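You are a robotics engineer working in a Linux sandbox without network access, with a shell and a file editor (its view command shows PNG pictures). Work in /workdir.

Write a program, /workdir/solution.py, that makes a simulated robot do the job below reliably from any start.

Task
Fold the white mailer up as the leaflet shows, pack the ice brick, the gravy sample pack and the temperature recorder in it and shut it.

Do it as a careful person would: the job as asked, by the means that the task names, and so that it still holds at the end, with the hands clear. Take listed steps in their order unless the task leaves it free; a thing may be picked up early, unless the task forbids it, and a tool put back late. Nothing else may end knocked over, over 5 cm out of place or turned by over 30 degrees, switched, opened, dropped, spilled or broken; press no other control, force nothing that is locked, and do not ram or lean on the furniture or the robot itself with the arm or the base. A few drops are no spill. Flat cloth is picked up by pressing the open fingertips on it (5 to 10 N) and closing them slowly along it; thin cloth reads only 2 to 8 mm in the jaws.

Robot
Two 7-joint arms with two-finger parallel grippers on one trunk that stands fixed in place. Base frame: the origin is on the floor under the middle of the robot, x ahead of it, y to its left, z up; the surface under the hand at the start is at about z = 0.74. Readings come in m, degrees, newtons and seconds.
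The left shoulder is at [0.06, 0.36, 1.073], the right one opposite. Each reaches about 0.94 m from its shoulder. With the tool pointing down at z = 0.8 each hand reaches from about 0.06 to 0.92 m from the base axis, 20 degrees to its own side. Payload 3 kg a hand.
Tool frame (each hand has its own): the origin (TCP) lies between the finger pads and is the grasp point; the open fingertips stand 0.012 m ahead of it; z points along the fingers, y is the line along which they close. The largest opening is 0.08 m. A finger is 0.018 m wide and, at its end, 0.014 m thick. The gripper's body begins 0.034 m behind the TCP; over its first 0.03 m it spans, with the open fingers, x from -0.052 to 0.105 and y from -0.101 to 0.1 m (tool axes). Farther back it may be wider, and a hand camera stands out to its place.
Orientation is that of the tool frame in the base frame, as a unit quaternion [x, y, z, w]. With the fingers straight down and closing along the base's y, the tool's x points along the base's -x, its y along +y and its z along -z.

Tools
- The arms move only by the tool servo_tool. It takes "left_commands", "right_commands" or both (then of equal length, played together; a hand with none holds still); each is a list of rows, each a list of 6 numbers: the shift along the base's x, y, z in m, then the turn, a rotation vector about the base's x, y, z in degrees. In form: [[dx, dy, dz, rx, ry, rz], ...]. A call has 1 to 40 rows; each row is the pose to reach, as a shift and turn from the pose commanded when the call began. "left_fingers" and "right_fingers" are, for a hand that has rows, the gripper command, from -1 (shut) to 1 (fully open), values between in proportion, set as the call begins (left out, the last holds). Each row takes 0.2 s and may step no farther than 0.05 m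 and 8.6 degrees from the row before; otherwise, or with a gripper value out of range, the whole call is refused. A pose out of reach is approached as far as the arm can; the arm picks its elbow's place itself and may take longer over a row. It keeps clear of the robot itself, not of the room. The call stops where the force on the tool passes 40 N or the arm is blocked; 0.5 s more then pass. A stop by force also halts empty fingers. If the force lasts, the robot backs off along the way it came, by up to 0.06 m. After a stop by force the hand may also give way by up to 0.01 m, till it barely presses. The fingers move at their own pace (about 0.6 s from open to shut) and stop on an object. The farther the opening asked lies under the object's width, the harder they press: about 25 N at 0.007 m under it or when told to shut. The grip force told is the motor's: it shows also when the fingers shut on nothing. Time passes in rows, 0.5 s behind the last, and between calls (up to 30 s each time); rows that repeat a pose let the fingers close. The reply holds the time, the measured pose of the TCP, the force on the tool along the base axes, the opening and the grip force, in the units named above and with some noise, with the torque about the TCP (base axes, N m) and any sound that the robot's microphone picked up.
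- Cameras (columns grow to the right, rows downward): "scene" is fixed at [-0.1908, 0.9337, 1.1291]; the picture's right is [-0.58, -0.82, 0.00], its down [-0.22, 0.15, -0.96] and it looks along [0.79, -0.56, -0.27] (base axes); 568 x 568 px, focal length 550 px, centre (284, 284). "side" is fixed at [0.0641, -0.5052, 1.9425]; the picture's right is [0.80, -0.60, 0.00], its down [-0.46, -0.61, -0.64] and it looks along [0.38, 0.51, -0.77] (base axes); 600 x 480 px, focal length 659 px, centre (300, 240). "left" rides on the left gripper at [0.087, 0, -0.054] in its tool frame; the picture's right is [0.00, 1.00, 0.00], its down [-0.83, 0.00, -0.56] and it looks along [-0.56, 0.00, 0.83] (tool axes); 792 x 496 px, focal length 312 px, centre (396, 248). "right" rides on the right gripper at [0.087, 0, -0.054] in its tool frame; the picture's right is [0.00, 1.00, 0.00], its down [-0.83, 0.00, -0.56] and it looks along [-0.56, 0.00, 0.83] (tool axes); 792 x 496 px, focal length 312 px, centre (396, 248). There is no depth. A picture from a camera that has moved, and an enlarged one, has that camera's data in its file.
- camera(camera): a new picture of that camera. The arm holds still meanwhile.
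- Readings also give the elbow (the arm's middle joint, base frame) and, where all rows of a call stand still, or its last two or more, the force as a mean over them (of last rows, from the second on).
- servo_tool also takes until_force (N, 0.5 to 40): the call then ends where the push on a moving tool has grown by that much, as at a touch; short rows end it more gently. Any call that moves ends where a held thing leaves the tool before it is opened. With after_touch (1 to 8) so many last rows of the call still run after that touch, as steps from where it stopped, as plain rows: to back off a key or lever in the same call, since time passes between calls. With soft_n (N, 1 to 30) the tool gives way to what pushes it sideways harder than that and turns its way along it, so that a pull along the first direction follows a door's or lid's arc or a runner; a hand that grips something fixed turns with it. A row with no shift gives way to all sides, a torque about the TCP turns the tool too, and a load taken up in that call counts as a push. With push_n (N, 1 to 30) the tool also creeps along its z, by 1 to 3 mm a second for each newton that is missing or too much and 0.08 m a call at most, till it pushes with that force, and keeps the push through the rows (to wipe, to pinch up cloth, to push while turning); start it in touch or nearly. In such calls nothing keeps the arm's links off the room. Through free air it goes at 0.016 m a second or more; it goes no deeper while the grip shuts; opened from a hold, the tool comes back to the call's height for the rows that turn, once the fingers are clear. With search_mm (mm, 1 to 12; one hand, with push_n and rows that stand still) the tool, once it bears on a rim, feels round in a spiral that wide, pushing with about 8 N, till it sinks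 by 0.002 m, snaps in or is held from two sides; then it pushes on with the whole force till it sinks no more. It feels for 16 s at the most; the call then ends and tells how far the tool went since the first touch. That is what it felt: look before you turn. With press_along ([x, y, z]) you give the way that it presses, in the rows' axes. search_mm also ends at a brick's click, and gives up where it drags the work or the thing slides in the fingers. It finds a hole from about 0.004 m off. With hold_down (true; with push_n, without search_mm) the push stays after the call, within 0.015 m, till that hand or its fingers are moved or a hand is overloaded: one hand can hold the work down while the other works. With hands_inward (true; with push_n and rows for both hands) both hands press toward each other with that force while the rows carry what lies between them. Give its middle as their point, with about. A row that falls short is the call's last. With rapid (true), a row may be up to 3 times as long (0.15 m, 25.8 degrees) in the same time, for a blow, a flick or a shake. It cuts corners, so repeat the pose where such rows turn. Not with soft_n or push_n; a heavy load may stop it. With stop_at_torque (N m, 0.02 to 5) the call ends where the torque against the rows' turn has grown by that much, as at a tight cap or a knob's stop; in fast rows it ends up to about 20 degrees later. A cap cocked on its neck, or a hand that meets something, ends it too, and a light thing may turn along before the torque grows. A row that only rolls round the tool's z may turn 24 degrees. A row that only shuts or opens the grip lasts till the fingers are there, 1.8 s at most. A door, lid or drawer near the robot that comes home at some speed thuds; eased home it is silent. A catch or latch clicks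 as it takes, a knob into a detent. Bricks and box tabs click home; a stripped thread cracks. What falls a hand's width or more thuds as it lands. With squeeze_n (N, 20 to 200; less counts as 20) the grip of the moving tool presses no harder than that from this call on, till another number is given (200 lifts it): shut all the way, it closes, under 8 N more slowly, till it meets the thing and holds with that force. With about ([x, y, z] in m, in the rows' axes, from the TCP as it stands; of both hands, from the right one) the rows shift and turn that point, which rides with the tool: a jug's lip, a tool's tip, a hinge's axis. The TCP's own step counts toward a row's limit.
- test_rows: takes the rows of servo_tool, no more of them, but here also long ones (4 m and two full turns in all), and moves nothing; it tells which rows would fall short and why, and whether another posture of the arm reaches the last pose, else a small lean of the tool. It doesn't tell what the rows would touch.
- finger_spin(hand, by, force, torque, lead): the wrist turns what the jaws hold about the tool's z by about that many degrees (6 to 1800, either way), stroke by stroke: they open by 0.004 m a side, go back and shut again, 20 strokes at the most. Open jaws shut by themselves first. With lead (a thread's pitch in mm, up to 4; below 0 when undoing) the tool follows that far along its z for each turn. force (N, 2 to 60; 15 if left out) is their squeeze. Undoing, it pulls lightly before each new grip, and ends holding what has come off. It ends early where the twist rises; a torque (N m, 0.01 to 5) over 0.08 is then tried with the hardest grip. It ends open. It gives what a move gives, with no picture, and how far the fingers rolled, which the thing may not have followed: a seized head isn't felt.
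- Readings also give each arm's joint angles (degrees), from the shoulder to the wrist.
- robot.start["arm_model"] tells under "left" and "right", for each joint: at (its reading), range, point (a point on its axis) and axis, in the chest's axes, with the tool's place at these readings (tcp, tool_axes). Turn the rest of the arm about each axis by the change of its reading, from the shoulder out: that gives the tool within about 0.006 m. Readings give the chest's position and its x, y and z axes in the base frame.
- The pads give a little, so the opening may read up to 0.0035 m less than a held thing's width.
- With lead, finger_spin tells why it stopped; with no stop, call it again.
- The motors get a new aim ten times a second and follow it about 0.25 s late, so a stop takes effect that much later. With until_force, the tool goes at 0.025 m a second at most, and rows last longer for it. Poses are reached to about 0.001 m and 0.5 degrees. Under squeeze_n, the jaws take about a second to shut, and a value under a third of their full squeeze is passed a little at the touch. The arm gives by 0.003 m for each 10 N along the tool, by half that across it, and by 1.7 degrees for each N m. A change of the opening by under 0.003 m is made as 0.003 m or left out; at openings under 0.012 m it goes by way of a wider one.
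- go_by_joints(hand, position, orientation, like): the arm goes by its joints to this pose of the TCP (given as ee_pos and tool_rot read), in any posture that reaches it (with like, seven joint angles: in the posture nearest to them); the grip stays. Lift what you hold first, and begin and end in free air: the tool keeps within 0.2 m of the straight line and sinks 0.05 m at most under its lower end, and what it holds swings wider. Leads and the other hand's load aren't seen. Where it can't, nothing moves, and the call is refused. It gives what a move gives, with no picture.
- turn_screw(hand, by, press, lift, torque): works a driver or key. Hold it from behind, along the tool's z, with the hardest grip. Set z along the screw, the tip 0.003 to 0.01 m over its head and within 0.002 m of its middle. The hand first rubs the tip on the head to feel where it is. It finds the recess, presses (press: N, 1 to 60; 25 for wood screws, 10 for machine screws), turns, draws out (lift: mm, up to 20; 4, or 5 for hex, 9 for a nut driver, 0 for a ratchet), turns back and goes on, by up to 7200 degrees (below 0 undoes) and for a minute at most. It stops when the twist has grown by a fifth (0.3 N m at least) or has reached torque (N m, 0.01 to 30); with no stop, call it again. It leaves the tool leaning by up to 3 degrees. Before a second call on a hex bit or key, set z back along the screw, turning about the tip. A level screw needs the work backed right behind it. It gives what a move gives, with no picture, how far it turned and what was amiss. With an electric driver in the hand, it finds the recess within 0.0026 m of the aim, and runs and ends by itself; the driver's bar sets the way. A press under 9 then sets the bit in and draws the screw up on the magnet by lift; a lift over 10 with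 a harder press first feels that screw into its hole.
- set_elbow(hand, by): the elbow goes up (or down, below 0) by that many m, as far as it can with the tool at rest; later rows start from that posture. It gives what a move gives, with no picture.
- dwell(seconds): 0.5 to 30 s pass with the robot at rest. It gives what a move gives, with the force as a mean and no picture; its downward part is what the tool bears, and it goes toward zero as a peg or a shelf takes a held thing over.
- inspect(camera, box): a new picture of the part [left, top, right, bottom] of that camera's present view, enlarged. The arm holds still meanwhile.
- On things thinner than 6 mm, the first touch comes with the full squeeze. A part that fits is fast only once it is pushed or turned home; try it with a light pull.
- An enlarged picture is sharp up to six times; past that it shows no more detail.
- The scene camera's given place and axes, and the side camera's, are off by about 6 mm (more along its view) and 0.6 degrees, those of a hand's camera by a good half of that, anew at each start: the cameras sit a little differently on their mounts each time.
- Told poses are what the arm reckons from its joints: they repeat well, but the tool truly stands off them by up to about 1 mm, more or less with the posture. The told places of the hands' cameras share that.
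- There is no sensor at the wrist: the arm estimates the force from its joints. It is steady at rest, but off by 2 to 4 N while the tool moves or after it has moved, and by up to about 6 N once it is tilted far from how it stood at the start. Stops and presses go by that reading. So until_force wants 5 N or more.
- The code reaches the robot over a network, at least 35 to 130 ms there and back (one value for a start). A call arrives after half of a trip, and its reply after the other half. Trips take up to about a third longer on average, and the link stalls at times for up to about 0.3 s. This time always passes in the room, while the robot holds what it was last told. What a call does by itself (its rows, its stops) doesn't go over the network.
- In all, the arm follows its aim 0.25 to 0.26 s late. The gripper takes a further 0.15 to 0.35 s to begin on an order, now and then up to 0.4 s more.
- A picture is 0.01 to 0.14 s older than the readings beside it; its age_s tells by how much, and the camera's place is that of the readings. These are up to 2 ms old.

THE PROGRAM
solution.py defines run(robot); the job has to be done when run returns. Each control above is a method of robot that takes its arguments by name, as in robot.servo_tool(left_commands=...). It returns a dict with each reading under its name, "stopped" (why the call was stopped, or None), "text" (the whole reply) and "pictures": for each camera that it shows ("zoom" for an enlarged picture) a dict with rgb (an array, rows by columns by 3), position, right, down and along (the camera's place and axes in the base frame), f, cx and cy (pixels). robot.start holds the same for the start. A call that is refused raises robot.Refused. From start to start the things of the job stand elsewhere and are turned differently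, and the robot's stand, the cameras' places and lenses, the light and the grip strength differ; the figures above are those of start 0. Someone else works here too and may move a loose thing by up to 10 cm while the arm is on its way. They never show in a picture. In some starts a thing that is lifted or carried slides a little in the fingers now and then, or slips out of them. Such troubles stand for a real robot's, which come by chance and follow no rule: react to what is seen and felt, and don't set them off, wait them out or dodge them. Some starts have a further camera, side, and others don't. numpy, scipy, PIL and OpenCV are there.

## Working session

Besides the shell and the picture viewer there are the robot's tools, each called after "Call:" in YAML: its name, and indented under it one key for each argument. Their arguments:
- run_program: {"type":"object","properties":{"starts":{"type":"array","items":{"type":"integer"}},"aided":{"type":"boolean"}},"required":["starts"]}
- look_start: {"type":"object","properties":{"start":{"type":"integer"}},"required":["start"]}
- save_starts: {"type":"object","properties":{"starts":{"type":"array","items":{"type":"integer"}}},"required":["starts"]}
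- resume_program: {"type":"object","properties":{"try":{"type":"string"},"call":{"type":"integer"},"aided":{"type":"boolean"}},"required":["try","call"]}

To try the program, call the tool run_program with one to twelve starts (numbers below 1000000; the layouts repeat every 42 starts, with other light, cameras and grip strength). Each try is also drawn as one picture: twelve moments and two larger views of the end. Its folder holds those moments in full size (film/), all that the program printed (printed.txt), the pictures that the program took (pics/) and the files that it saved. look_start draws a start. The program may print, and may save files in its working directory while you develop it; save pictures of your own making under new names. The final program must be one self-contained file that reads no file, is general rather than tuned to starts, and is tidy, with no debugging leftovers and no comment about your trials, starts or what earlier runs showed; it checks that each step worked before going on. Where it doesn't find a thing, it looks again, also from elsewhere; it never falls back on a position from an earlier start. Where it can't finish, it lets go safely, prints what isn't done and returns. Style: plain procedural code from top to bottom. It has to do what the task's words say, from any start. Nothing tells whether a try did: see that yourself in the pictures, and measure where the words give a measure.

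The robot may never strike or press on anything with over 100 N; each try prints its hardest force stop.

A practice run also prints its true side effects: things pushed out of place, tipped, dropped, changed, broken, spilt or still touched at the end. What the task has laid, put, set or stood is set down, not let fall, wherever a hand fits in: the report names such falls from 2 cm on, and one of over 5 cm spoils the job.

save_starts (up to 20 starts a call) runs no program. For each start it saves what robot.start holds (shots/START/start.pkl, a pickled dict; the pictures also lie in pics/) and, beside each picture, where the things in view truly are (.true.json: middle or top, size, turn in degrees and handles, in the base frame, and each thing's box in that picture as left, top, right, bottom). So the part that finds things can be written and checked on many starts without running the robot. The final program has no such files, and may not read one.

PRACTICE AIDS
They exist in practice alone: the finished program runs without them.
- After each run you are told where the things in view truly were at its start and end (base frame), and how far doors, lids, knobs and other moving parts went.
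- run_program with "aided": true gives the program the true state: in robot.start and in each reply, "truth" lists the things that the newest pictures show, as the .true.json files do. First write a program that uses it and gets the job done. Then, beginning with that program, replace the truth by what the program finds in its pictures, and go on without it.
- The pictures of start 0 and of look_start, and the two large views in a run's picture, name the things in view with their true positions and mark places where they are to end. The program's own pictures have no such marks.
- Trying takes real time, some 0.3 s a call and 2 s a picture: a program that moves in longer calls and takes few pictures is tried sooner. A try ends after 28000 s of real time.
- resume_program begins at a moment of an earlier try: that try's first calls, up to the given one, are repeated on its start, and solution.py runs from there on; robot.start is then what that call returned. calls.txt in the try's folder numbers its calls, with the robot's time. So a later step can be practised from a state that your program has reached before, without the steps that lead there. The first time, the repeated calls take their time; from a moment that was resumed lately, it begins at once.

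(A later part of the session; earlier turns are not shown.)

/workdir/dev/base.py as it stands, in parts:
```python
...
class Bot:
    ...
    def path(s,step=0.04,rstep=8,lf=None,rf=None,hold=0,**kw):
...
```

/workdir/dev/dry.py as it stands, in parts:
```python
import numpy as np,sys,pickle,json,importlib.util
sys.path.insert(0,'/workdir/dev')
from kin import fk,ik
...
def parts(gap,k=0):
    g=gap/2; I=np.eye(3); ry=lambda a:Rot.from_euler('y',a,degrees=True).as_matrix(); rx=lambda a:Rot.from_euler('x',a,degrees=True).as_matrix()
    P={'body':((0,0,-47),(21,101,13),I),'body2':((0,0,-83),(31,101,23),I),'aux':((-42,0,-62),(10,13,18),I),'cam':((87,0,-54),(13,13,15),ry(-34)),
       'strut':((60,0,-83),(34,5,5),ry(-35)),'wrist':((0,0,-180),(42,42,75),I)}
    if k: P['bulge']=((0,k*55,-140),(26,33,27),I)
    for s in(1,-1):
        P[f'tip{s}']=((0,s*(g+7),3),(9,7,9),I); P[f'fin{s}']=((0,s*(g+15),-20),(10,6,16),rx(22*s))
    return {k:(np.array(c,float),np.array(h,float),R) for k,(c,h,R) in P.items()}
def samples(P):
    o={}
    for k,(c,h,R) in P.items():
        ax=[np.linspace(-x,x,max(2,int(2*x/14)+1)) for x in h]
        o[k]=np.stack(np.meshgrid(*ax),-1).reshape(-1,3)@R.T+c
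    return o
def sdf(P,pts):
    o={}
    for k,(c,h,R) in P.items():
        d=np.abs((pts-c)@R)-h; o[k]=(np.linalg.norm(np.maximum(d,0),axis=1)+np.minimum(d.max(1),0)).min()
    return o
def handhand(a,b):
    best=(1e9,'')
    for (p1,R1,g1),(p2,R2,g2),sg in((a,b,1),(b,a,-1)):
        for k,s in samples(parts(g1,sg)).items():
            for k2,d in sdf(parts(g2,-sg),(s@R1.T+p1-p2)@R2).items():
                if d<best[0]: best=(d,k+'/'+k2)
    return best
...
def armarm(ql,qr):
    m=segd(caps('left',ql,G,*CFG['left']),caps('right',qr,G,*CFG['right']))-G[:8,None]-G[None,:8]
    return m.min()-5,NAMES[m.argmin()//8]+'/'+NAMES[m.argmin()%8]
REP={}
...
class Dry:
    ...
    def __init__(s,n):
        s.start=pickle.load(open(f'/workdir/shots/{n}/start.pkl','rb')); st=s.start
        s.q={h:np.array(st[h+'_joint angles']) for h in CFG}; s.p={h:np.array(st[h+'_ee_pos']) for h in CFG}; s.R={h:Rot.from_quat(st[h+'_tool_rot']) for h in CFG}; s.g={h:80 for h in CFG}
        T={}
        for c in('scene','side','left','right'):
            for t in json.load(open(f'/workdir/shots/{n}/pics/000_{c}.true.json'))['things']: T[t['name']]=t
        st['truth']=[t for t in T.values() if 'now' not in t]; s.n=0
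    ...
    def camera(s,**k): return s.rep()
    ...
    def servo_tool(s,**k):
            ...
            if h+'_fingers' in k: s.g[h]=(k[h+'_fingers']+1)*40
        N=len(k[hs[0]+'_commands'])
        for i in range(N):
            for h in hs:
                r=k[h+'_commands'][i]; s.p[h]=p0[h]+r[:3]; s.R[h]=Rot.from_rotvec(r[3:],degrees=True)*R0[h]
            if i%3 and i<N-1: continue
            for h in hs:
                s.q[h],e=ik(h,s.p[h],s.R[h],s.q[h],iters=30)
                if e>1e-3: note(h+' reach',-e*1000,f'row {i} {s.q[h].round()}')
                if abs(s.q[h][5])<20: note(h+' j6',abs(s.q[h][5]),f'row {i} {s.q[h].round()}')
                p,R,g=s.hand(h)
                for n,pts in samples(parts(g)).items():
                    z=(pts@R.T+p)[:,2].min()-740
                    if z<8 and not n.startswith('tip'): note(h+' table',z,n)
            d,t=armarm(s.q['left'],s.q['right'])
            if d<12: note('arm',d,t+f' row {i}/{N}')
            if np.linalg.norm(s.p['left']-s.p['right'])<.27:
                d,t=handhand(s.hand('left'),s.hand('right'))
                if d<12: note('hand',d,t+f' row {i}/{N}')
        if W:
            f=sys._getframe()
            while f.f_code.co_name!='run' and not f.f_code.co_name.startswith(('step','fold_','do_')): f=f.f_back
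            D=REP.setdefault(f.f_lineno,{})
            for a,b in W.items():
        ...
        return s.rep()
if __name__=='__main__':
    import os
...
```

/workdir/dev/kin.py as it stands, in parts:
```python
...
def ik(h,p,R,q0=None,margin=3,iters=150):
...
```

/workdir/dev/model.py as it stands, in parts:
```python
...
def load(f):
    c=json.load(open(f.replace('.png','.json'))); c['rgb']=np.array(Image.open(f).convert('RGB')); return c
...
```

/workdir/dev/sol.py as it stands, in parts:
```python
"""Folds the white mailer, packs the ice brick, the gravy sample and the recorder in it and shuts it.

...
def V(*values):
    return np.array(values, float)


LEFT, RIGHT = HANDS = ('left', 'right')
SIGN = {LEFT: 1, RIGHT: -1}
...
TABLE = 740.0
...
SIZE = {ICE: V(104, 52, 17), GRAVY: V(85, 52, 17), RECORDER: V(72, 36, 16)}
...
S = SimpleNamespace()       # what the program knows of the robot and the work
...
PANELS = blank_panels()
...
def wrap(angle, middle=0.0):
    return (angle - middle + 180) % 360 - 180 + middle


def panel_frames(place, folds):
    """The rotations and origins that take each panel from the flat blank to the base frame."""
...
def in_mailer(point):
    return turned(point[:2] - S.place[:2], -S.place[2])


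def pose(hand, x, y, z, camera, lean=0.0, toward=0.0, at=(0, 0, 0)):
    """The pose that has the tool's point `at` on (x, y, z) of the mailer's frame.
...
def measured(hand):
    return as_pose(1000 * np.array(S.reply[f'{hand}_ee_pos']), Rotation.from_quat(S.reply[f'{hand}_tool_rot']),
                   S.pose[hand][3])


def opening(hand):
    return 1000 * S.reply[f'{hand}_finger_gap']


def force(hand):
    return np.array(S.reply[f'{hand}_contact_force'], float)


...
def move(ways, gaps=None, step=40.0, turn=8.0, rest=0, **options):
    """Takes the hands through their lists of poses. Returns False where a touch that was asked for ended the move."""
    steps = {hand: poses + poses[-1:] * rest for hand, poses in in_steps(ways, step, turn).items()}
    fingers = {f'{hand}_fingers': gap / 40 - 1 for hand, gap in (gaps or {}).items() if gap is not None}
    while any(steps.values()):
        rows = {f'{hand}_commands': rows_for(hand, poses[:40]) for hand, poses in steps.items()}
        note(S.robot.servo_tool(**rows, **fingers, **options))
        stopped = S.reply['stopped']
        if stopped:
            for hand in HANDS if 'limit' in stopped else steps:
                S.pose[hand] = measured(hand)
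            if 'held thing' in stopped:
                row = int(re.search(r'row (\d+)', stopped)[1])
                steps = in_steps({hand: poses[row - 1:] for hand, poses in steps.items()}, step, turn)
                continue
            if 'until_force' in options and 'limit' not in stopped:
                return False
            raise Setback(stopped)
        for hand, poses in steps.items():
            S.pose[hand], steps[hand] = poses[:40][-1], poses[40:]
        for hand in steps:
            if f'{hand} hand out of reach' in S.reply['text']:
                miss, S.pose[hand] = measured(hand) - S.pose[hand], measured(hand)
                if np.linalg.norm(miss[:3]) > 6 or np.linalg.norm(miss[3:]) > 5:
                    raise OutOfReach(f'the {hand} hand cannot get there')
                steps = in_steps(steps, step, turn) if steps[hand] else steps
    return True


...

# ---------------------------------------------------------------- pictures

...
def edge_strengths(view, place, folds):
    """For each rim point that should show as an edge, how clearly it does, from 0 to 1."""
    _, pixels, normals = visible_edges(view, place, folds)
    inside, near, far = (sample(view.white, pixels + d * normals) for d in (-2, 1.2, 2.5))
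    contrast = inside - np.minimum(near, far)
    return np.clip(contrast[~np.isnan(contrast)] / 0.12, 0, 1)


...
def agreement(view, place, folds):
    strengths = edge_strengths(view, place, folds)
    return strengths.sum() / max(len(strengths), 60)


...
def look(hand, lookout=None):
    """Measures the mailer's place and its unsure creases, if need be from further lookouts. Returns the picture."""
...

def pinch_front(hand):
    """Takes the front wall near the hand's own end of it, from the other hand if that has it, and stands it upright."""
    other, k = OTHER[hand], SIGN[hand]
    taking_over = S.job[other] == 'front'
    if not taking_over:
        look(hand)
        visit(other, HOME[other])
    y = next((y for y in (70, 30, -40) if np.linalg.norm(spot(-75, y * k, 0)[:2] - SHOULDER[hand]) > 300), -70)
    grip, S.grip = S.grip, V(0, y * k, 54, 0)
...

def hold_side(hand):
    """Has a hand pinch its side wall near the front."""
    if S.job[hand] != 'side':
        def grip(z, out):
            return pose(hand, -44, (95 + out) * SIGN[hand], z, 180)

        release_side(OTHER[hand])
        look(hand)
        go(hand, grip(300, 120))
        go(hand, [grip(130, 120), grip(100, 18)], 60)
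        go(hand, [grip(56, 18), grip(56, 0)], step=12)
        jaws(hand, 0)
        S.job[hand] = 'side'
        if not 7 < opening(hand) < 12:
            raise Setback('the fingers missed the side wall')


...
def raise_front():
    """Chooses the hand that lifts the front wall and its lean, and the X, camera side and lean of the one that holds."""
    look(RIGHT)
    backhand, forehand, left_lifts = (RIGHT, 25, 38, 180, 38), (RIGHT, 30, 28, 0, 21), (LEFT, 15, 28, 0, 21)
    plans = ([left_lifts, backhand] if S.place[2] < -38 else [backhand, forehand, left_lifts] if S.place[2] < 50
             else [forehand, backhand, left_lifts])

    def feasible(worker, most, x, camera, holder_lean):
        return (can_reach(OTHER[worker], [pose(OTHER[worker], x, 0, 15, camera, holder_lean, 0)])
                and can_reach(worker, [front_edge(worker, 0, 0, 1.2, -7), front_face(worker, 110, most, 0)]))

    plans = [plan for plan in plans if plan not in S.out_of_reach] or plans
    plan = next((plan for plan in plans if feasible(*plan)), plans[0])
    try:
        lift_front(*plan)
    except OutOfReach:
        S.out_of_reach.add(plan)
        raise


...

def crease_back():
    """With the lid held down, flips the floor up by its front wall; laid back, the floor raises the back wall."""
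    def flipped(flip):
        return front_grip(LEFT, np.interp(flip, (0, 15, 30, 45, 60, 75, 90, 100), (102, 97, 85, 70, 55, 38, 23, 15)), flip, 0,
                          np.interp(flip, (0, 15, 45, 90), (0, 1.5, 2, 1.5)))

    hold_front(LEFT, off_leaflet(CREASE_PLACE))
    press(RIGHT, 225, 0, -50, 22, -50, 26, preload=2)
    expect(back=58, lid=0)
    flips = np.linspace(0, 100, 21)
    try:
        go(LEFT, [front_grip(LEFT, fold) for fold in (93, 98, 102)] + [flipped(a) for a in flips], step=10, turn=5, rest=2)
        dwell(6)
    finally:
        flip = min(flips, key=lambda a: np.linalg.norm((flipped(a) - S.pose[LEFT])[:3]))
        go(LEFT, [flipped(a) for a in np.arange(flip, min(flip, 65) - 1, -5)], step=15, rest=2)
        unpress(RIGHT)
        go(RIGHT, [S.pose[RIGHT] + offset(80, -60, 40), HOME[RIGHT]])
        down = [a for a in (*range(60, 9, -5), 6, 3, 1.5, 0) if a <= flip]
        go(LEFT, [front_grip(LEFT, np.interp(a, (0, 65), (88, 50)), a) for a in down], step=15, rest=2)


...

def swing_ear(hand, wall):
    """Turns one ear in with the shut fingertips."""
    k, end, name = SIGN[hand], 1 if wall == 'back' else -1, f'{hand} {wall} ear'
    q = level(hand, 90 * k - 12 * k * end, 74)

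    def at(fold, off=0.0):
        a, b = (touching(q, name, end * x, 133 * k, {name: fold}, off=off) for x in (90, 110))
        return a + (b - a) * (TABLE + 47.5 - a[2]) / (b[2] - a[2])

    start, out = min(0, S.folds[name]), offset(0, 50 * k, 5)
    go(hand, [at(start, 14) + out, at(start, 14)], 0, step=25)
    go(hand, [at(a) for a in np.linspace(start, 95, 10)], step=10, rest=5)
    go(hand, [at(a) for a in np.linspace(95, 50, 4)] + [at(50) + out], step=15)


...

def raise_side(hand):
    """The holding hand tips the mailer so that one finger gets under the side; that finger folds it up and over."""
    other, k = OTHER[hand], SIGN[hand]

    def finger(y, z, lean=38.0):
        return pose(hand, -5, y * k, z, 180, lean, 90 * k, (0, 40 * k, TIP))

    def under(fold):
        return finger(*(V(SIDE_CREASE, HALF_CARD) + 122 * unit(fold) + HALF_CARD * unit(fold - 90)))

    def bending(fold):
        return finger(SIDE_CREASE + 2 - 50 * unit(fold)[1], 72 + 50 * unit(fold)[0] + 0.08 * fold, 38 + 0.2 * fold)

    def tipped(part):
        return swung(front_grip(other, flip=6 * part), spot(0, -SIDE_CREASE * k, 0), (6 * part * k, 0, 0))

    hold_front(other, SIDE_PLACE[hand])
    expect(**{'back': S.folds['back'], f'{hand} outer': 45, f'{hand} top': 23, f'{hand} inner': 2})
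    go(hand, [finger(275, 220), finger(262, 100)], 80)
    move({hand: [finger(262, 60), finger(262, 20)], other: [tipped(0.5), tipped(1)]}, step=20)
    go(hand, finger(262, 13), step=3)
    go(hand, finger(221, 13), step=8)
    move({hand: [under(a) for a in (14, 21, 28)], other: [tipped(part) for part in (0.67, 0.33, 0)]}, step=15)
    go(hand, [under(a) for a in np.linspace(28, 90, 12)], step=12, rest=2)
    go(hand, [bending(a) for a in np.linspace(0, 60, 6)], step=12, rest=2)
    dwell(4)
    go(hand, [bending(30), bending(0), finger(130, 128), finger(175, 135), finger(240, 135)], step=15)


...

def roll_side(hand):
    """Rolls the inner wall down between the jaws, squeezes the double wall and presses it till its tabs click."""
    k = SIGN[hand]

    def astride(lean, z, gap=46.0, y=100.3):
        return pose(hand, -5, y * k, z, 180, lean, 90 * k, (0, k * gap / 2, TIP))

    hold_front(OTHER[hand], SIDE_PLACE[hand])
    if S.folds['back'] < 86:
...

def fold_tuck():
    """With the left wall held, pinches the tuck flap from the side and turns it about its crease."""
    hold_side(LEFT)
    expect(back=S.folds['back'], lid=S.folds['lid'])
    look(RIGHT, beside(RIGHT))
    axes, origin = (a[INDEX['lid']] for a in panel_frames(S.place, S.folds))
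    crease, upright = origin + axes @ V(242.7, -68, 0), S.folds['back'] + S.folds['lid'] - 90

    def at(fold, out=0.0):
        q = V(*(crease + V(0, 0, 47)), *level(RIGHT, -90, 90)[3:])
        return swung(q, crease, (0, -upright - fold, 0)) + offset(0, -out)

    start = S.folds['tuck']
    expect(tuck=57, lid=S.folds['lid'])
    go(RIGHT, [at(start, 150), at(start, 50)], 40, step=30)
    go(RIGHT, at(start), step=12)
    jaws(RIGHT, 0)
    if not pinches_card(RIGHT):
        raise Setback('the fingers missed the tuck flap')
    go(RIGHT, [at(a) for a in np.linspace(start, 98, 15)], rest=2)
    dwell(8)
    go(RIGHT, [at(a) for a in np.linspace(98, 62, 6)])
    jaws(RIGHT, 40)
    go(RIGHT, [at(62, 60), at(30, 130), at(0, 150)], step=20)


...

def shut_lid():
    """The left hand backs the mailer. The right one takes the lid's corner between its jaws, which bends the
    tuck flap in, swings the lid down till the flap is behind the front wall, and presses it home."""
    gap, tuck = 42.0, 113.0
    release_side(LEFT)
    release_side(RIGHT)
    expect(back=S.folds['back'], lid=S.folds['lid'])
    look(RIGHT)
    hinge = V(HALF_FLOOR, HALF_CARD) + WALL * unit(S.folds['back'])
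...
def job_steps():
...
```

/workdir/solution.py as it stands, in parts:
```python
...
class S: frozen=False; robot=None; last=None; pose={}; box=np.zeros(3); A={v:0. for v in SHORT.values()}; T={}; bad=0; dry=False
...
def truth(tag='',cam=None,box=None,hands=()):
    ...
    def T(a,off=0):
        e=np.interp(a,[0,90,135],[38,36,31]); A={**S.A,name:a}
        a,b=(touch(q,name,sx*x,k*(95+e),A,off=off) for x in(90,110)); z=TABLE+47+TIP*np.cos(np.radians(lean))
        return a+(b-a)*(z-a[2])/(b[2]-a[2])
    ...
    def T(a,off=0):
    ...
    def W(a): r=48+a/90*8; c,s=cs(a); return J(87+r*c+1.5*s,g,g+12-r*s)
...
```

```bash
cd /workdir && cat > dev/aid.py <<'EOF'


# ================================================================ DEV ONLY
import pickle, base64, sys, time, os, copy, traceback, zlib
np.set_printoptions(precision=1, suppress=True, linewidth=250)
LOG = open('log.txt', 'w')
def log(*a):
    print(*a, file=LOG); LOG.flush()
TN = {'front': 'front wall', 'back': 'back wall', 'lid': 'lid', 'tuck': 'tuck flap'}
for _h in HANDS:
    TN.update({f'{_h} outer': f'{_h} outer wall', f'{_h} top': f'{_h} wall top', f'{_h} inner': f'{_h} inner wall',
               f'{_h} back ear': f'{_h} back ear', f'{_h} front ear': f'{_h} front ear', f'{_h} wing': f'{_h} lid wing'})
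def short(n):
    w = n.split()
    return n if len(w) == 1 else w[0][0].upper() + ''.join(x[0] for x in w[1:])
D = SimpleNamespace(truth=None, t=0.0, k=0, n=0)
def where():
    f = sys._getframe(2); o = []
    while f and f.f_code.co_name not in ('achieve', '_achieve', 'run'):
        if f.f_code.co_name not in ('move', 'go', 'call', 'note', 'jaws', 'visit', 'travel', 'dwell'): o.append(f'{f.f_code.co_name}:{f.f_lineno}')
        f = f.f_back
    return '<'.join(o[:2])
class Proxy:
    def __init__(s, r): s.r = r; s.start = r.start; s.Refused = r.Refused
    def __getattr__(s, name):
        def call(**k):
            try: r = getattr(s.r, name)(**k)
            except s.r.Refused as e:
                log('  REFUSED', name, where(), e); raise
            D.n += 1; D.t = r.get('time_s', D.t)
            if 'truth' in r and name in ('camera', 'inspect'): D.truth = {t['name']: t for t in r['truth']}
            o = f'  #{D.n} {D.t:.0f}s {name[:5]} {where()}'
            if name == 'test_rows': o += ' ' + ('SHORT ' + r['text'][:200].replace('\n', ' ') if 'fall short' in r['text'] else 'ok')
            for h in HANDS:
                if f'{h}_commands' in k and name == 'servo_tool':
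                    p = 1000 * np.array(r[f'{h}_ee_pos'])
                    o += f" {h[0]}{len(k[f'{h}_commands'])} m{V(*in_mailer(p), p[2] - TABLE)} F{np.array(r[f'{h}_contact_force'])} g{1000 * r[f'{h}_finger_gap']:.1f} j{np.round(r[f'{h}_joint angles']).astype(int).tolist()}".replace(', ', ',')
            if r.get('stopped'): o += ' STOP ' + str(r['stopped'])[:150]
            for line in r['text'].split('\n'):
                if line.startswith('heard'): o += ' ' + line
                if 'out of reach' in line or 'keep clear' in line or 'fell short' in line: o += ' !! ' + line[:200]
            log(re.sub(r'\[ +', '[', re.sub(r' +', ' ', o)))
            return r
        return call
def true_state():
    if not D.truth or 'white mailer' not in D.truth: return None, {}
    m = D.truth['white mailer']
    return (V(1000 * m['centre'][0], 1000 * m['centre'][1], wrap(m['yaw'] + 90, S.place[2])),
            {n: D.truth['white mailer ' + t]['now'] for n, t in TN.items() if 'white mailer ' + t in D.truth})
def state():
    d = {k: v for k, v in vars(S).items() if k != 'robot'}
    d['reply'] = {k: v for k, v in S.reply.items() if k not in ('pictures', 'truth', 'arm_model')}
    return copy.deepcopy(d)
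def keep(kind, view, **more):
    os.makedirs('views', exist_ok=True)
    v = {k: x for k, x in vars(view).items() if k not in ('rgb', 'white', 'hidden')}
    pickle.dump(dict(view=v, S=state(), truth=D.truth, kind=kind, where=where(), **more), open(f'views/{D.n:04d}_{kind}.pkl', 'wb'))
_fit_mailer = fit_mailer
def fit_mailer(view, *a):
    keep('mailer', view, args=a)
    names = set(S.unsure); before = dict(S.folds); p0 = S.place.copy(); t = time.time()
    ok = _fit_mailer(view, *a)
    place, folds = true_state()
    o = f'V {view.hand[0]} {"ok" if ok else "VISIONFAIL"} a{agreement(view, S.place, S.folds):.2f}/{len(edge_strengths(view, S.place, S.folds))} {time.time() - t:.0f}s at{S.place} moved{S.place - p0}'
    if place is not None: o += f' err{S.place - place} tilt{D.truth["white mailer"]["tilt"]}'
    for n in PANELS:
        if n in names or (n in folds and abs(folds[n] - S.folds[n]) > 2.5):
            o += f' {short(n)}{"" if n in names else "?"}={S.folds[n]:.0f}' + (f'/{folds[n]:.0f}' if n in folds else '')
    log(re.sub(r'\[ +', '[', re.sub(r' +', ' ', o)))
    if not ok and place is not None and FALLBACK:
        S.place = place; S.folds.update(folds); S.unsure = set(); return True
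    return ok
_fit_item = fit_item
def fit_item(view, name):
    keep('item_' + name[0], view, name=name)
    i = _fit_item(view, name); o = f'I {name} {i}'
    if D.truth and name in D.truth:
        t = D.truth[name]; tr = V(1000 * t['centre'][0], 1000 * t['centre'][1], t['yaw'])
        if i is None: o += f' true{tr} box{t.get("box")}'
        else: d = i - tr; d[2] = wrap(2 * d[2]) / 2; o += f' err{d}'
    log(o); return i
_calibrate = calibrate
def calibrate(views):
    for i, v in enumerate(views): keep(f'cal{i}', v)
    ok = _calibrate(views); place, _ = true_state()
    log('CAL', ok, S.place, None if place is None else S.place - place, {h: S.mount[h].round(2).tolist() for h in HANDS},
        [round(agreement(v, S.place, S.folds), 2) for v in views], 'table', S.table_corner, 'leaflet', S.leaflet)
    return ok
_is_packed = is_packed
def is_packed(name):
    ok = _is_packed(name); o = f'P {name} {ok}'
    for n in SIZE:
        if D.truth and n in D.truth:
            t = D.truth[n]; c = 1000 * np.array(t['centre']); o += f' {n[0]}{V(*in_mailer(c), c[2] - TABLE, wrap(2 * (t["yaw"] - S.place[2])) / 2, t["tilt"])}'
    log(o); return ok
_withdraw = withdraw
def withdraw():
    e = sys.exc_info()[1]
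    log('WITHDRAW', repr(e))
    if e is not None and STRICT:
        for c in ('scene', LEFT, RIGHT): S.robot.camera(camera=c)
        raise SystemExit
    _withdraw()
_achieve = achieve
def achieve(act, check, *args):
    D.k += 1
    if D.k <= SKIP: return
    pickle.dump(dict(S=state(), k=D.k - 1, n=D.n, t=D.t), open(f'state_{D.k - 1:02d}.pkl', 'wb'))
    if D.k > LAST + 1: raise SystemExit
    log(f'== {D.k - 1} {act.__name__} {args} after call {D.n} t={D.t:.1f}')
    def checked(*a):
        ok = check(*a); log('CHECK', check.__name__, ok if ok else 'FAILED')
        if not ok and STRICT: raise SystemExit
        return ok
    _achieve(act, checked if check else None, *args)
_begin = begin
def begin(robot):
    if BLOB:
        b = pickle.loads(zlib.decompress(base64.b64decode(BLOB))); vars(S).update(b['S']); S.robot = Proxy(robot); D.n = b['n']
    else: _begin(Proxy(robot))
_run = run
def run(robot):
    try: _run(robot)
    except SystemExit: log('EXIT')
    except Exception: log(traceback.format_exc()); raise
    log('END', D.t, D.n)
EOF
cat > dev/build.py <<'EOF'
# usage: build.py [from=RUN:STEP] [last=STEP] [strict=1] [fallback=1] [extra=file]
import sys,pickle,base64,zlib,glob
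o=dict(a.split('=') for a in sys.argv[1:])
blob='';skip=0
if 'from' in o:
    r,k=o['from'].split(':'); d=glob.glob(f'/workdir/runs/{int(r):03d}_*')[0]; raw=open(f'{d}/state_{int(k):02d}.pkl','rb').read(); b=pickle.loads(raw)
    blob=base64.b64encode(zlib.compress(raw)).decode(); skip=int(o.get('as',b['k']))
    L=open(d+'/calls.txt').read().split('\n'); print('resume',d.split('/')[-1],'call',b['n'],'t',b['t'],'|',[l for l in L if l.startswith(f"{b['n']} ")])
s=open('/workdir/dev/sol.py').read()+open('/workdir/dev/aid.py').read()
s+=f"BLOB={blob!r}\nSKIP={skip}\nLAST={o.get('last',99)}\nSTRICT={o.get('strict',0)}\nFALLBACK={o.get('fallback',0)}\n"
if 'extra' in o: s+=open(o['extra']).read()
open('/workdir/solution.py','w').write(s)
EOF
cat > dev/dry2.py <<'EOF'
# offline dry run of dev/sol.py: reach, arm-arm, hand-hand, table
import sys,json,pickle; sys.path.insert(0,'/workdir/dev')
import numpy as np
from dry import parts,samples,handhand,armarm,Refused,sdf
from kin import fk,ik
from scipy.spatial.transform import Rotation as Rot
import sol
from sol import S,V,HANDS,LEFT,RIGHT,SIZE,wrap
np.set_printoptions(precision=0,suppress=True,linewidth=200)
def where():
    f=sys._getframe(2); o=[]
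    while f and f.f_code.co_name not in('achieve','run'):
        if f.f_code.co_name not in('move','go','note','jaws','visit','travel','dwell','<genexpr>'): o.append(f'{f.f_code.co_name}:{f.f_lineno}')
        f=f.f_back
    return '<'.join(o)
CP={}
def cardpts():
    import cv2
    axes,orig=sol.panel_frames(S.place,S.folds); o={}
    for i,(n,(*_,poly)) in enumerate(sol.PANELS.items()):
        if n not in CP:
            poly=np.array(poly,float); e=[a+(b-a)*t for a,b in zip(poly,np.roll(poly,1,0)) for t in np.linspace(0,1,int(np.linalg.norm(a-b)/8)+2)]
            g=[(x,y) for x in np.arange(poly[:,0].min(),poly[:,0].max(),12) for y in np.arange(poly[:,1].min(),poly[:,1].max(),12) if cv2.pointPolygonTest(poly.astype(np.float32),(x,y),False)>0]
            CP[n]=np.c_[np.array(e+g),np.zeros(len(e)+len(g))]
        o[n]=CP[n]@axes[i].T+orig[i]
    return o
class Dry:
    Refused=Refused
    def __init__(s,n):
        s.start=st=pickle.load(open(f'/workdir/shots/{n}/start.pkl','rb'))
        s.q={h:np.array(st[h+'_joint angles']) for h in HANDS}; s.p={h:np.array(st[h+'_ee_pos']) for h in HANDS}; s.R={h:Rot.from_quat(st[h+'_tool_rot']) for h in HANDS}; s.g={h:80 for h in HANDS}
        s.T={}
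        for c in('scene','left','right'):
            for t in json.load(open(f'/workdir/shots/{n}/pics/000_{c}.true.json'))['things']: s.T[t['name']]=t
        s.n=0; s.t=0; s.REP={}
    def rep(s,text=''):
        r={'text':text,'stopped':None,'pictures':s.start['pictures']}
        for h in HANDS: r.update({h+'_ee_pos':s.p[h],h+'_tool_rot':s.R[h].as_quat(),h+'_contact_force':[0,0,0],h+'_finger_gap':s.g[h]/1000,h+'_elbow':[0,0,1.4]})
        return r
    def dwell(s,seconds): s.t+=seconds; return s.rep()
    def hand(s,h): return (s.p[h]*1000,s.R[h].as_matrix(),s.g[h])
    def test_rows(s,**k):
        h=[h for h in HANDS if h+'_commands' in k][0]; q=s.q[h]; p,R=s.p[h],s.R[h]; bad=False
        for r in k[h+'_commands']:
            p1,R1=s.p[h]+r[:3],Rot.from_rotvec(r[3:],degrees=True)*s.R[h]; d=(R1*R.inv()).as_rotvec()
            for t in np.linspace(0,1,7)[1:]: q,e=ik(h,p+(p1-p)*t,Rot.from_rotvec(d*t)*R,q,iters=30)
            bad|=e>1e-3; p,R=p1,R1
        return {'text':'would fall short' if bad else 'ok'}
    def servo_tool(s,**k):
        s.n+=1; hs=[h for h in HANDS if h+'_commands' in k]; p0=dict(s.p); R0=dict(s.R); W={}; w=where()
        def note(key,v,t):
            if key not in W or v<W[key][0]: W[key]=(v,t)
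        for h in HANDS:
            if h+'_fingers' in k:
                s.g[h]=g=(k[h+'_fingers']+1)*40
                if g==0 and 'pinch_front' in w or 'fold_tuck' in w and g==0 and 'hold_side' not in w: s.g[h]=2.5
                if g==0 and('hold_side' in w or 'roll_side' in w and 'nudge' not in w and 'pinch' not in w): s.g[h]=9.2
                if 'pick' in w and g<50: s.g[h]=g+7
        N=len(k[hs[0]+'_commands']); s.t+=N*.2+.6
        assert 1<=N<=40 and all(len(k[h+'_commands'])==N for h in hs),w
        transit=not any(x in w for x in('carry','crease_back','raise_side','roll_side','swing_ear','fold_','shut_lid','lift_front','nudge','press')) or 'look' in w.split('<')[0] or 'pinch' in w or 'hold_side' in w or 'release' in w
        for i in range(N):
            for h in hs:
                r=k[h+'_commands'][i]; p=p0[h]+r[:3]; R=Rot.from_rotvec(r[3:],degrees=True)*R0[h]
                if np.linalg.norm(p-s.p[h])>.05 or np.degrees((R*s.R[h].inv()).magnitude())>8.6: note('STEP',-1,f'row {i} {np.degrees((R*s.R[h].inv()).magnitude()):.1f}')
                s.p[h],s.R[h]=p,R
            if i%2 and i<N-1: continue
            for h in hs:
                s.q[h],e=ik(h,s.p[h],s.R[h],s.q[h],iters=30)
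                if e>1e-3: note(h+' reach',-e*1000,f'row {i}/{N} {s.q[h].round()}')
                if abs(s.q[h][5])<12 and VERB: note(h+' j6',abs(s.q[h][5]),f'row {i} {s.q[h].round()}')
                p,R,g=s.hand(h); P=parts(g,sol.SIGN[h])
                for n,pts in samples(P).items():
                    w_=pts@R.T+p; z=w_[:,2].min()-740
                    if z<6 and not n.startswith(('tip','fin')): note(h+' table',z,n)
                    d=(w_[w_[:,2]<740+230,:2]-S.leaflet).min(1) if S.leaflet is not None else []
                    if len(d) and d.max()>-5: note(h+' leaflet',-d.max(),n)
                if transit and p[2]<740+330:
                    for n,pts in cardpts().items():
                        for kk,d in sdf(P,(pts-p)@R).items():
                            if d<5 and not(kk.startswith(('tip','fin')) and(n=='front' or 'side' in w or 'press' in w)): note(h+' card',d-1.5,kk+'/'+n+f' row {i}/{N}')
            d,t=armarm(s.q['left'],s.q['right'])
            if d<8: note('arm',d,t+f' row {i}/{N}')
            if np.linalg.norm(s.p['left']-s.p['right'])<.27:
                d,t=handhand(s.hand('left'),s.hand('right'))
                if d<8: note('hand',d,t+f' row {i}/{N}')
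        if W:
            D=s.REP.setdefault(w,{})
            for a,b in W.items():
                if a not in D or b[0]<D[a][0]: D[a]=b
        txt='heard: click, click' if 'roll_side' in w and N==11 else ''
        return s.rep(txt)
VERB=0
LEAF={0:(870,400)}
def one(n,last=99,place=None):
    r=Dry(n); tp=lambda t,o=0:V(t['centre'][0]*1000,t['centre'][1]*1000,wrap(t['yaw']+o))
    first=[True]
    def fit_mailer(view,*a):
        if first[0]: S.place=tp(r.T['white mailer'],90) if place is None else V(*place); first[0]=False
        S.unsure=set(); return True
    def table(view): S.table_corner=V(380,-330); S.leaflet=V(800,330)
    sol.fit_mailer=fit_mailer; sol.take_picture=lambda h:None; sol.measure_table=table; sol.calibrate=lambda v:True
    sol.fit_item=lambda v,k:S.items[k] if S.items.get(k) is not None else tp(r.T[k])
    def is_packed(k): sol.look(RIGHT,sol.pose(RIGHT,-15,-20,290,-90)); return True
    sol.is_packed=is_packed
    sol.begin(r); steps=sol.job_steps()
    out=[]
    try:
        for st in steps[:last+1]: sol.achieve(*st[1:])
        sol.withdraw()
    except sol.Failure as e: out.append(f'FAIL {st[0]}')
    out+= [f'  {w} '+'; '.join(f'{a} {b[0]:.0f} {b[1]}' for a,b in W.items()) for w,W in r.REP.items()]
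    return f'start {n} {tp(r.T["white mailer"],90) if place is None else place} calls {r.n} t {r.t:.0f}\n'+'\n'.join(out)
def job(a): return one(*a)
if __name__=='__main__':
    from multiprocessing import Pool
    last=int(sys.argv[1])
    for o in Pool(2,maxtasksperchild=1).imap(job,[(int(n),last) for n in sys.argv[2:]]): print(o,flush=True)
EOF
time python3 dev/dry2.py 99 3 0 2>&1 | cut -c1-250
```

```text
start 3 [541. 143.  64.] calls 276 t 824
  crease_back:1067 arm 3 pilot/j6 row 0/3
  crease_back:1071 arm 3 pilot/j6 row 0/10
  roll_side:1216 hand 8 body2/wrist row 14/15; arm -0 j6/j6 row 14/15
  roll_side:1218 arm 1 j6/j6 row 0/7
  pack:825 right card 1 body/right inner row 13/14
  pack:826 right card -1 aux/lid row 2/4
  pack:827 right card -1 aux/lid row 0/5
  look:595<hold_side:955<fold_tuck:1256 arm 6 j6/j6 row 6/7
  hold_side:958<fold_wing:1288 right card -4 aux/right wing row 5/6
  hold_side:959<fold_wing:1288 right card -4 aux/right wing row 0/5
  release_side:968<shut_lid:1320 right card -4 aux/right wing row 0/5
  release_side:969<shut_lid:1320 right card 2 wrist/right wing row 0/11
  shut_lid:1346 right reach -59 row 8/11 [161. -75. -86.  87. -76.  91. -15.]
  shut_lid:1347 right reach -57 row 0/12 [161. -75. -87.  88. -76.  90. -15.]
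  shut_lid:1348 right reach -45 row 0/22 [161. -84. -88.  92. -85.  90. -12.]
  shut_lid:1350 right reach -1 row 6/7 [161. -93. -90. 104. -92.  91.  -5.]
  shut_lid:1351 right reach -1 row 0/9 [161. -93. -90. 104. -92.  91.  -5.]
start 0 [456. 249.   0.] calls 294 t 862
  roll_side:1216 hand 8 body2/wrist row 14/15
  pack:825 right card 1 body/right inner row 13/14
  pack:826 right card -1 aux/lid row 2/4
  pack:827 right card -1 aux/lid row 0/5
  hold_side:958<fold_wing:1288 right card -4 aux/right wing row 5/6
  hold_side:959<fold_wing:1288 right card -4 aux/right wing row 0/5
  release_side:968<shut_lid:1320 right card -4 aux/right wing row 0/5
  release_side:969<shut_lid:1320 right card 2 wrist/right wing row 0/11
real	0m26.427s
user	0m50.423s
sys	0m0.705s
```

```bash
cd /workdir && python3 dev/build.py strict=1 fallback=1 && (python3 dev/dry2.py 4 1 2 4 5 6 7 8 9 10 11 12 13 14 15 16 17 18 19 > /tmp/dry.txt 2>&1 &)
```

```text
(no output)
```

Call:
run_program:
  starts: [3]
  aided: true

```text
start 3: the program ran to its end; ended at 108 s after 50 calls; force stops 1, the hardest at 40 N; side effects: sample box is still touched; picture: runs/072_start3/film.png
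truly, at the start (base frame, m): white mailer middle [0.541, 0.143, 0.741], turned -26.0 degrees; ice brick middle [0.419, -0.265, 0.748], turned 35.0 degrees; white mailer inside top [0.543, 0.146, 0.743], turned -26.0 degrees; gravy sample pack middle [0.68, -0.27, 0.748], turned -150.0 degrees; temperature recorder middle [0.562, -0.197, 0.748], turned 64.0 degrees; white mailer right back ear middle [0.691, 0.173, 0.741], turned to 0.0 degrees (shut 90.0, open 0.0); white mailer back wall middle [0.582, 0.227, 0.741], turned to -0.0 degrees (shut 90.0, open 0.0); white mailer right lid wing middle [0.723, 0.261, 0.741], turned to 0.0 degrees (shut 90.0, open 0.0); white mailer right outer wall middle [0.661, 0.085, 0.741], turned to -0.0 degrees (shut 90.0, open 0.0); white mailer lid middle [0.622, 0.31, 0.741], turned to -0.0 degrees (shut 90.0, open 0.0); white mailer right wall top middle [0.695, 0.069, 0.741], turned to 0.0 degrees (shut 90.0, open 0.0); white mailer right inner wall middle [0.729, 0.052, 0.741], turned to 0.0 degrees (shut 90.0, open 0.0); white mailer right front ear middle [0.61, 0.007, 0.741], turned to -0.0 degrees (shut 90.0, open 0.0); white mailer left back ear middle [0.472, 0.279, 0.741], turned to 0.0 degrees (shut 90.0, open 0.0); white mailer front wall middle [0.501, 0.059, 0.741], turned to 0.0 degrees (shut 90.0, open 0.0); white mailer tuck flap middle [0.66, 0.389, 0.741], turned to -0.0 degrees (shut 90.0, open 0.0)
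truly, at the end (base frame, m): white mailer middle [0.54, 0.143, 0.741], turned -26.0 degrees; ice brick middle [0.419, -0.265, 0.748], turned 35.0 degrees; white mailer inside top [0.542, 0.146, 0.743], turned -26.0 degrees; gravy sample pack middle [0.68, -0.27, 0.748], turned -150.0 degrees; temperature recorder middle [0.552, -0.251, 0.748], turned 0.0 degrees; white mailer back wall middle [0.581, 0.227, 0.741], turned to 0.0 degrees (shut 90.0, open 0.0); white mailer front wall middle [0.508, 0.075, 0.772], turned to 62.3 degrees (shut 90.0, open 0.0); white mailer right outer wall middle [0.66, 0.085, 0.742], turned to 0.2 degrees (shut 90.0, open 0.0); white mailer left outer wall middle [0.42, 0.201, 0.742], turned to 0.0 degrees (shut 90.0, open 0.0); white mailer right back ear middle [0.69, 0.173, 0.742], turned to 0.0 degrees (shut 90.0, open 0.0); white mailer left back ear middle [0.471, 0.278, 0.742], turned to 0.0 degrees (shut 90.0, open 0.0); white mailer right front ear middle [0.617, 0.023, 0.771], turned to 0.0 degrees (shut 90.0, open 0.0); white mailer left front ear middle [0.399, 0.128, 0.771], turned to 0.0 degrees (shut 90.0, open 0.0); white mailer lid middle [0.621, 0.31, 0.741], turned to 0.0 degrees (shut 90.0, open 0.0); white mailer right wall top middle [0.694, 0.069, 0.742], turned to -0.0 degrees (shut 90.0, open 0.0); white mailer left wall top middle [0.386, 0.217, 0.742], turned to -0.0 degrees (shut 90.0, open 0.0)
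truly, parts that move: white mailer right back ear turns from 90 (shut) to 0 (open) degrees: 0 at the start, 0 to 0 on the way, 0 at the end; white mailer back wall turns from 90 (shut) to 0 (open) degrees: -0 at the start, -0 to -0 on the way, 0 at the end; white mailer right lid wing turns from 90 (shut) to 0 (open) degrees: 0 at the start, 0 to 0 on the way, 0 at the end; white mailer right outer wall turns from 90 (shut) to 0 (open) degrees: -0 at the start, -0 to 0.2 on the way, 0.2 at the end; white mailer lid turns from 90 (shut) to 0 (open) degrees: -0 at the start, -0 to -0 on the way, 0 at the end; white mailer right wall top turns from 90 (shut) to 0 (open) degrees: 0 at the start, 0 to 0 on the way, -0 at the end; white mailer right inner wall turns from 90 (shut) to 0 (open) degrees: 0 at the start, 0 to 0 on the way, 0 at the end; white mailer right front ear turns from 90 (shut) to 0 (open) degrees: -0 at the start, -0 to -0 on the way, 0 at the end
Setback: stopped in row 3 (left hand): the force on the tool passed its limit at 40 N (the readings are from after the stop); the commanded pose is now the measured one
```

```bash
cd /workdir && cut -c1-220 runs/072_start3/log.txt; tail -2 runs/072_start3/calls.txt
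```

```text
== 0 survey () after call 0 t=0.0
 #1 3s servo survey:702 l13 m[-40.7 219.8 300.3] F[-1.2 -0.6 -0.6] g80.0 j[3,-22,-11,146,-5,56,-95] r13 m[-90.6 -320.2 400.2] F[1.2 1.8 -0.3] g80.0 j[16,-24,15,132,6,71,28]
 #2 3s camer take_picture:436<survey:703
V r ok a0.98/305 5s at[537. 145.5 64.6] moved[27. -54.5 64.6] err[-4. 2.5 0.6] tilt0
 #3 13s servo survey:713 l14 m[-2.4 120.8 299.7] F[-0.7 -0.9 1. ] g80.0 j[1,-25,22,148,11,56,15]
 #4 13s camer take_picture:436<survey:714
 #5 16s servo survey:713 l14 m[162.3 66.5 300. ] F[-1.2 -0.9 0.5] g80.0 j[4,-8,1,133,0,55,-85]
 #6 16s camer take_picture:436<survey:714
 #7 18s servo survey:715 l6 m[218.4 178.5 299.4] F[2.5 -1.3 0.3] g80.0 j[-1,-21,-7,146,-3,55,-96]
 #8 20s servo survey:713 r8 m[-92.6 77.8 299.9] F[-0.2 0.2 -0.4] g80.0 j[23,9,29,113,-5,59,55]
 #9 20s camer take_picture:436<survey:714
 #10 24s servo survey:713 r14 m[-154.3 -84.4 300. ] F[1.2 1.8 0.1] g80.0 j[8,10,28,112,-5,60,-52]
 #11 24s camer take_picture:436<survey:714
CAL True [542.2 143.2  64.1] [1.2 0.2 0.1] {'left': [3.03, 2.1, 5.63, -0.36, 0.13, -0.08], 'right': [2.57, 3.03, 7.65, -0.5, 0.34, -0.53]} [np.float32(0.99), np.float32(0.99), np.float32(0.99), np.float32(0.99), np.float
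I ice brick [ 418.3 -264.7   34.8] err[-0.7  0.3 -0.2]
I gravy sample pack [ 683.4 -270.4   29. ] err[ 3.4 -0.4 -1. ]
I temperature recorder [ 562.1 -196.5   64.8] err[0.1 0.5 0.8]
== 1 clear_table () after call 11 t=23.5
 #12 32s servo find_item:677<pick:751 r13 m[-297.1 -165.3 94.4] F[-2.5 1. 0.7] g80.0 j[2,21,15,132,-12,28,-38]
 #13 32s camer take_picture:436<find_item:678
I temperature recorder [ 562.5 -194.7   63.9] err[ 0.5  2.3 -0.1]
 #14 33s servo pick:754<move_aside:791 r3 m[-295.8 -165.6 41.1] F[-0.1 0.7 -0.5] g80.0 j[4,29,12,130,-15,23,-35]
 #15 35s servo pick:755<move_aside:791 r6 m[-295.3 -165.3 19.7] F[1.1 0.5 -1.1] g80.0 j[6,32,11,129,-16,21,-34]
 #16 37s servo pick:757<move_aside:791 r5 m[-295.4 -165.4 19.6] F[1.1 0.5 -1.1] g35.2 j[5,32,11,129,-16,21,-34]
 #17 39s servo pick:760<move_aside:791 r3 m[-295.4 -165.5 47.6] F[0.1 1.7 -0.8] g35.2 j[4,28,12,130,-15,24,-35]
 #18 41s servo move_aside:795<clear_table:806 r8 m[-348.9 -181.1 47.1] F[0.4 1.6 -0.7] g35.2 j[12,25,0,135,0,20,12]
 #19 43s servo set_down:769<move_aside:798 r7 m[-349.1 -181.7 19.6] F[-0.6 -0.3 1.7] g35.2 j[12,29,0,134,0,17,12]
 #20 45s servo set_down:770<move_aside:798 r5 m[-349.1 -181.6 19.6] F[-0.1 -0.6 1.8] g48.1 j[12,29,0,134,0,17,13]
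 #21 46s servo set_down:772<move_aside:798 r4 m[-349.6 -180.9 88.8] F[1.3 2.6 2.2] g48.1 j[12,18,0,136,0,26,13]
== 2 raise_front () after call 21 t=46.0
 #22 50s servo look:595<raise_front:991 r19 m[-153.4 -85.3 300.1] F[0.2 0.8 -0.8] g80.0 j[22,9,12,112,-2,60,-55]
 #23 50s camer take_picture:436<look:596
V r ok a0.99/304 0s at[541.7 143.7 64.1] moved[-0.5 0.6 0. ] err[0.7 0.7 0.1] tilt0
 #24 50s test_ can_reach:325<feasible:997 ok
 #25 50s test_ can_reach:325<feasible:998 ok
 #26 54s servo lift_front:1012<raise_front:1003 r12 m[-539.2 -181. 299.8] F[1. 1.5 0.9] g80.0 j[3,-22,-11,146,-5,56,-94]
 #27 56s servo lift_front:1013<raise_front:1003 l6 m[87.1 -0.2 299.8] F[0.2 -0.6 -1.3] g80.0 j[12,4,-3,118,22,66,-118]
 #28 59s servo press:336<lift_front:1014 l16 m[24.5 -0.1 26. ] F[0.4 -0.4 0.7] g80.0 j[12,32,6,125,35,32,-130]
 #29 61s servo press:339<lift_front:1014 l5 m[24.6 -0.2 18. ] F[-1. -0.5 3.8] g80.0 j[12,33,6,124,36,31,-130]
 #30 63s servo press:344<lift_front:1014 l8 m[24.4 -0.2 17.5] F[-0.1 4.7 31.8] g80.0 j[12,33,6,124,35,30,-130]
 #31 65s servo press:346<lift_front:1014 l6 m[24.4 -0.2 17.6] F[4.8 2.9 27.9] g80.0 j[12,33,6,125,35,30,-130]
 #32 68s servo lift_front:1017<raise_front:1003 r11 m[-177.4 1.3 299.8] F[1.5 1. -0.3] g80.0 j[20,-1,20,125,2,56,-25]
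 #33 69s servo lift_front:1018<raise_front:1003 r5 m[-177.7 0.6 169.7] F[0.2 0.9 -0.1] g80.0 j[21,11,19,131,-4,37,-22]
 #34 69s camer take_picture:436<lift_front:1019
V r ok a0.98/131 0s at[541.5 143.9 64.2] moved[-0.2 0.2 0. ] err[0.5 0.9 0.2] tilt0
 #35 73s servo lift_front:1024<raise_front:1003 r10 m[-144.7 0.3 18.1] F[1.9 1.2 -1. ] g40.0 j[27,36,13,122,-15,23,-13]
 #36 74s servo lift_front:1025<raise_front:1003 r5 m[-144.6 0.1 13.7] F[1.7 3. 0.5] g40.0 j[28,36,12,122,-15,22,-13]
 #37 77s servo lift_front:1026<raise_front:1003 r9 m[-137.3 0. 13.7] F[-6.8 -11.9 6.5] g39.8 j[28,37,12,120,-15,24,-13]
 #38 80s servo lift_front:1027<raise_front:1003 r16 m[-132.1 -0.3 38.8] F[-7.9 -13.6 2.2] g39.8 j[27,34,14,120,-14,28,-13]
 #39 82s servo lift_front:1029<raise_front:1003 r7 m[-149.1 0.9 51.5] F[1.2 -0.1 0.4] g40.0 j[26,30,14,125,-13,26,-14]
 #40 83s servo lift_front:1037<raise_front:1003 r2 m[-155. 0.7 36.6] F[0.7 2.4 1.7] g40.0 j[26,32,14,125,-14,24,-14]
 #41 86s servo lift_front:1038<raise_front:1003 r9 m[-142.8 -0.2 15.5] F[1.8 2.5 0.7] g40.0 j[28,36,12,122,-15,23,-13]
 #42 93s servo lift_front:1042<raise_front:1003 r33 m[-57. 0.6 60.7] F[-0.3 -2.3 2. ] g39.8 j[20,41,21,122,-13,-8,-18]
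 #43 100s dwell lift_front:1043<raise_front:1003
 #44 101s servo lift_front:1044<raise_front:1003 r5 m[-93.1 0.7 61.9] F[0.4 0.6 -0.2] g40.0 j[22,35,18,126,-12,1,-16]
 #45 102s servo lift_front:1045<raise_front:1003 r3 m[-123.4 0.8 86.2] F[-1.2 1. 0.6] g40.0 j[16,29,23,133,-12,0,-18]
 #46 106s servo lift_front:1046<raise_front:1003 r19 m[-539.8 -180.5 300.1] F[0.9 -0.1 -0.4] g40.0 j[-24,-22,16,146,7,56,-104]
 #47 108s servo unpress:351<lift_front:1047 l9 m[24.6 -0.3 18. ] F[0.2 0.5 1.3] g79.8 j[12,33,6,125,35,30,-130] STOP stopped in row 3 (left hand): the force on the tool passed its limit at 40 N (the readings are from aft
WITHDRAW Setback('stopped in row 3 (left hand): the force on the tool passed its limit at 40 N (the readings are from after the stop); the commanded pose is now the measured one')
 #48 108s camer withdraw:1517
 #49 108s camer withdraw:1517
 #50 108s camer withdraw:1517
EXIT
END 107.5 50
49 107.7 s camera
50 107.7 s camera
```

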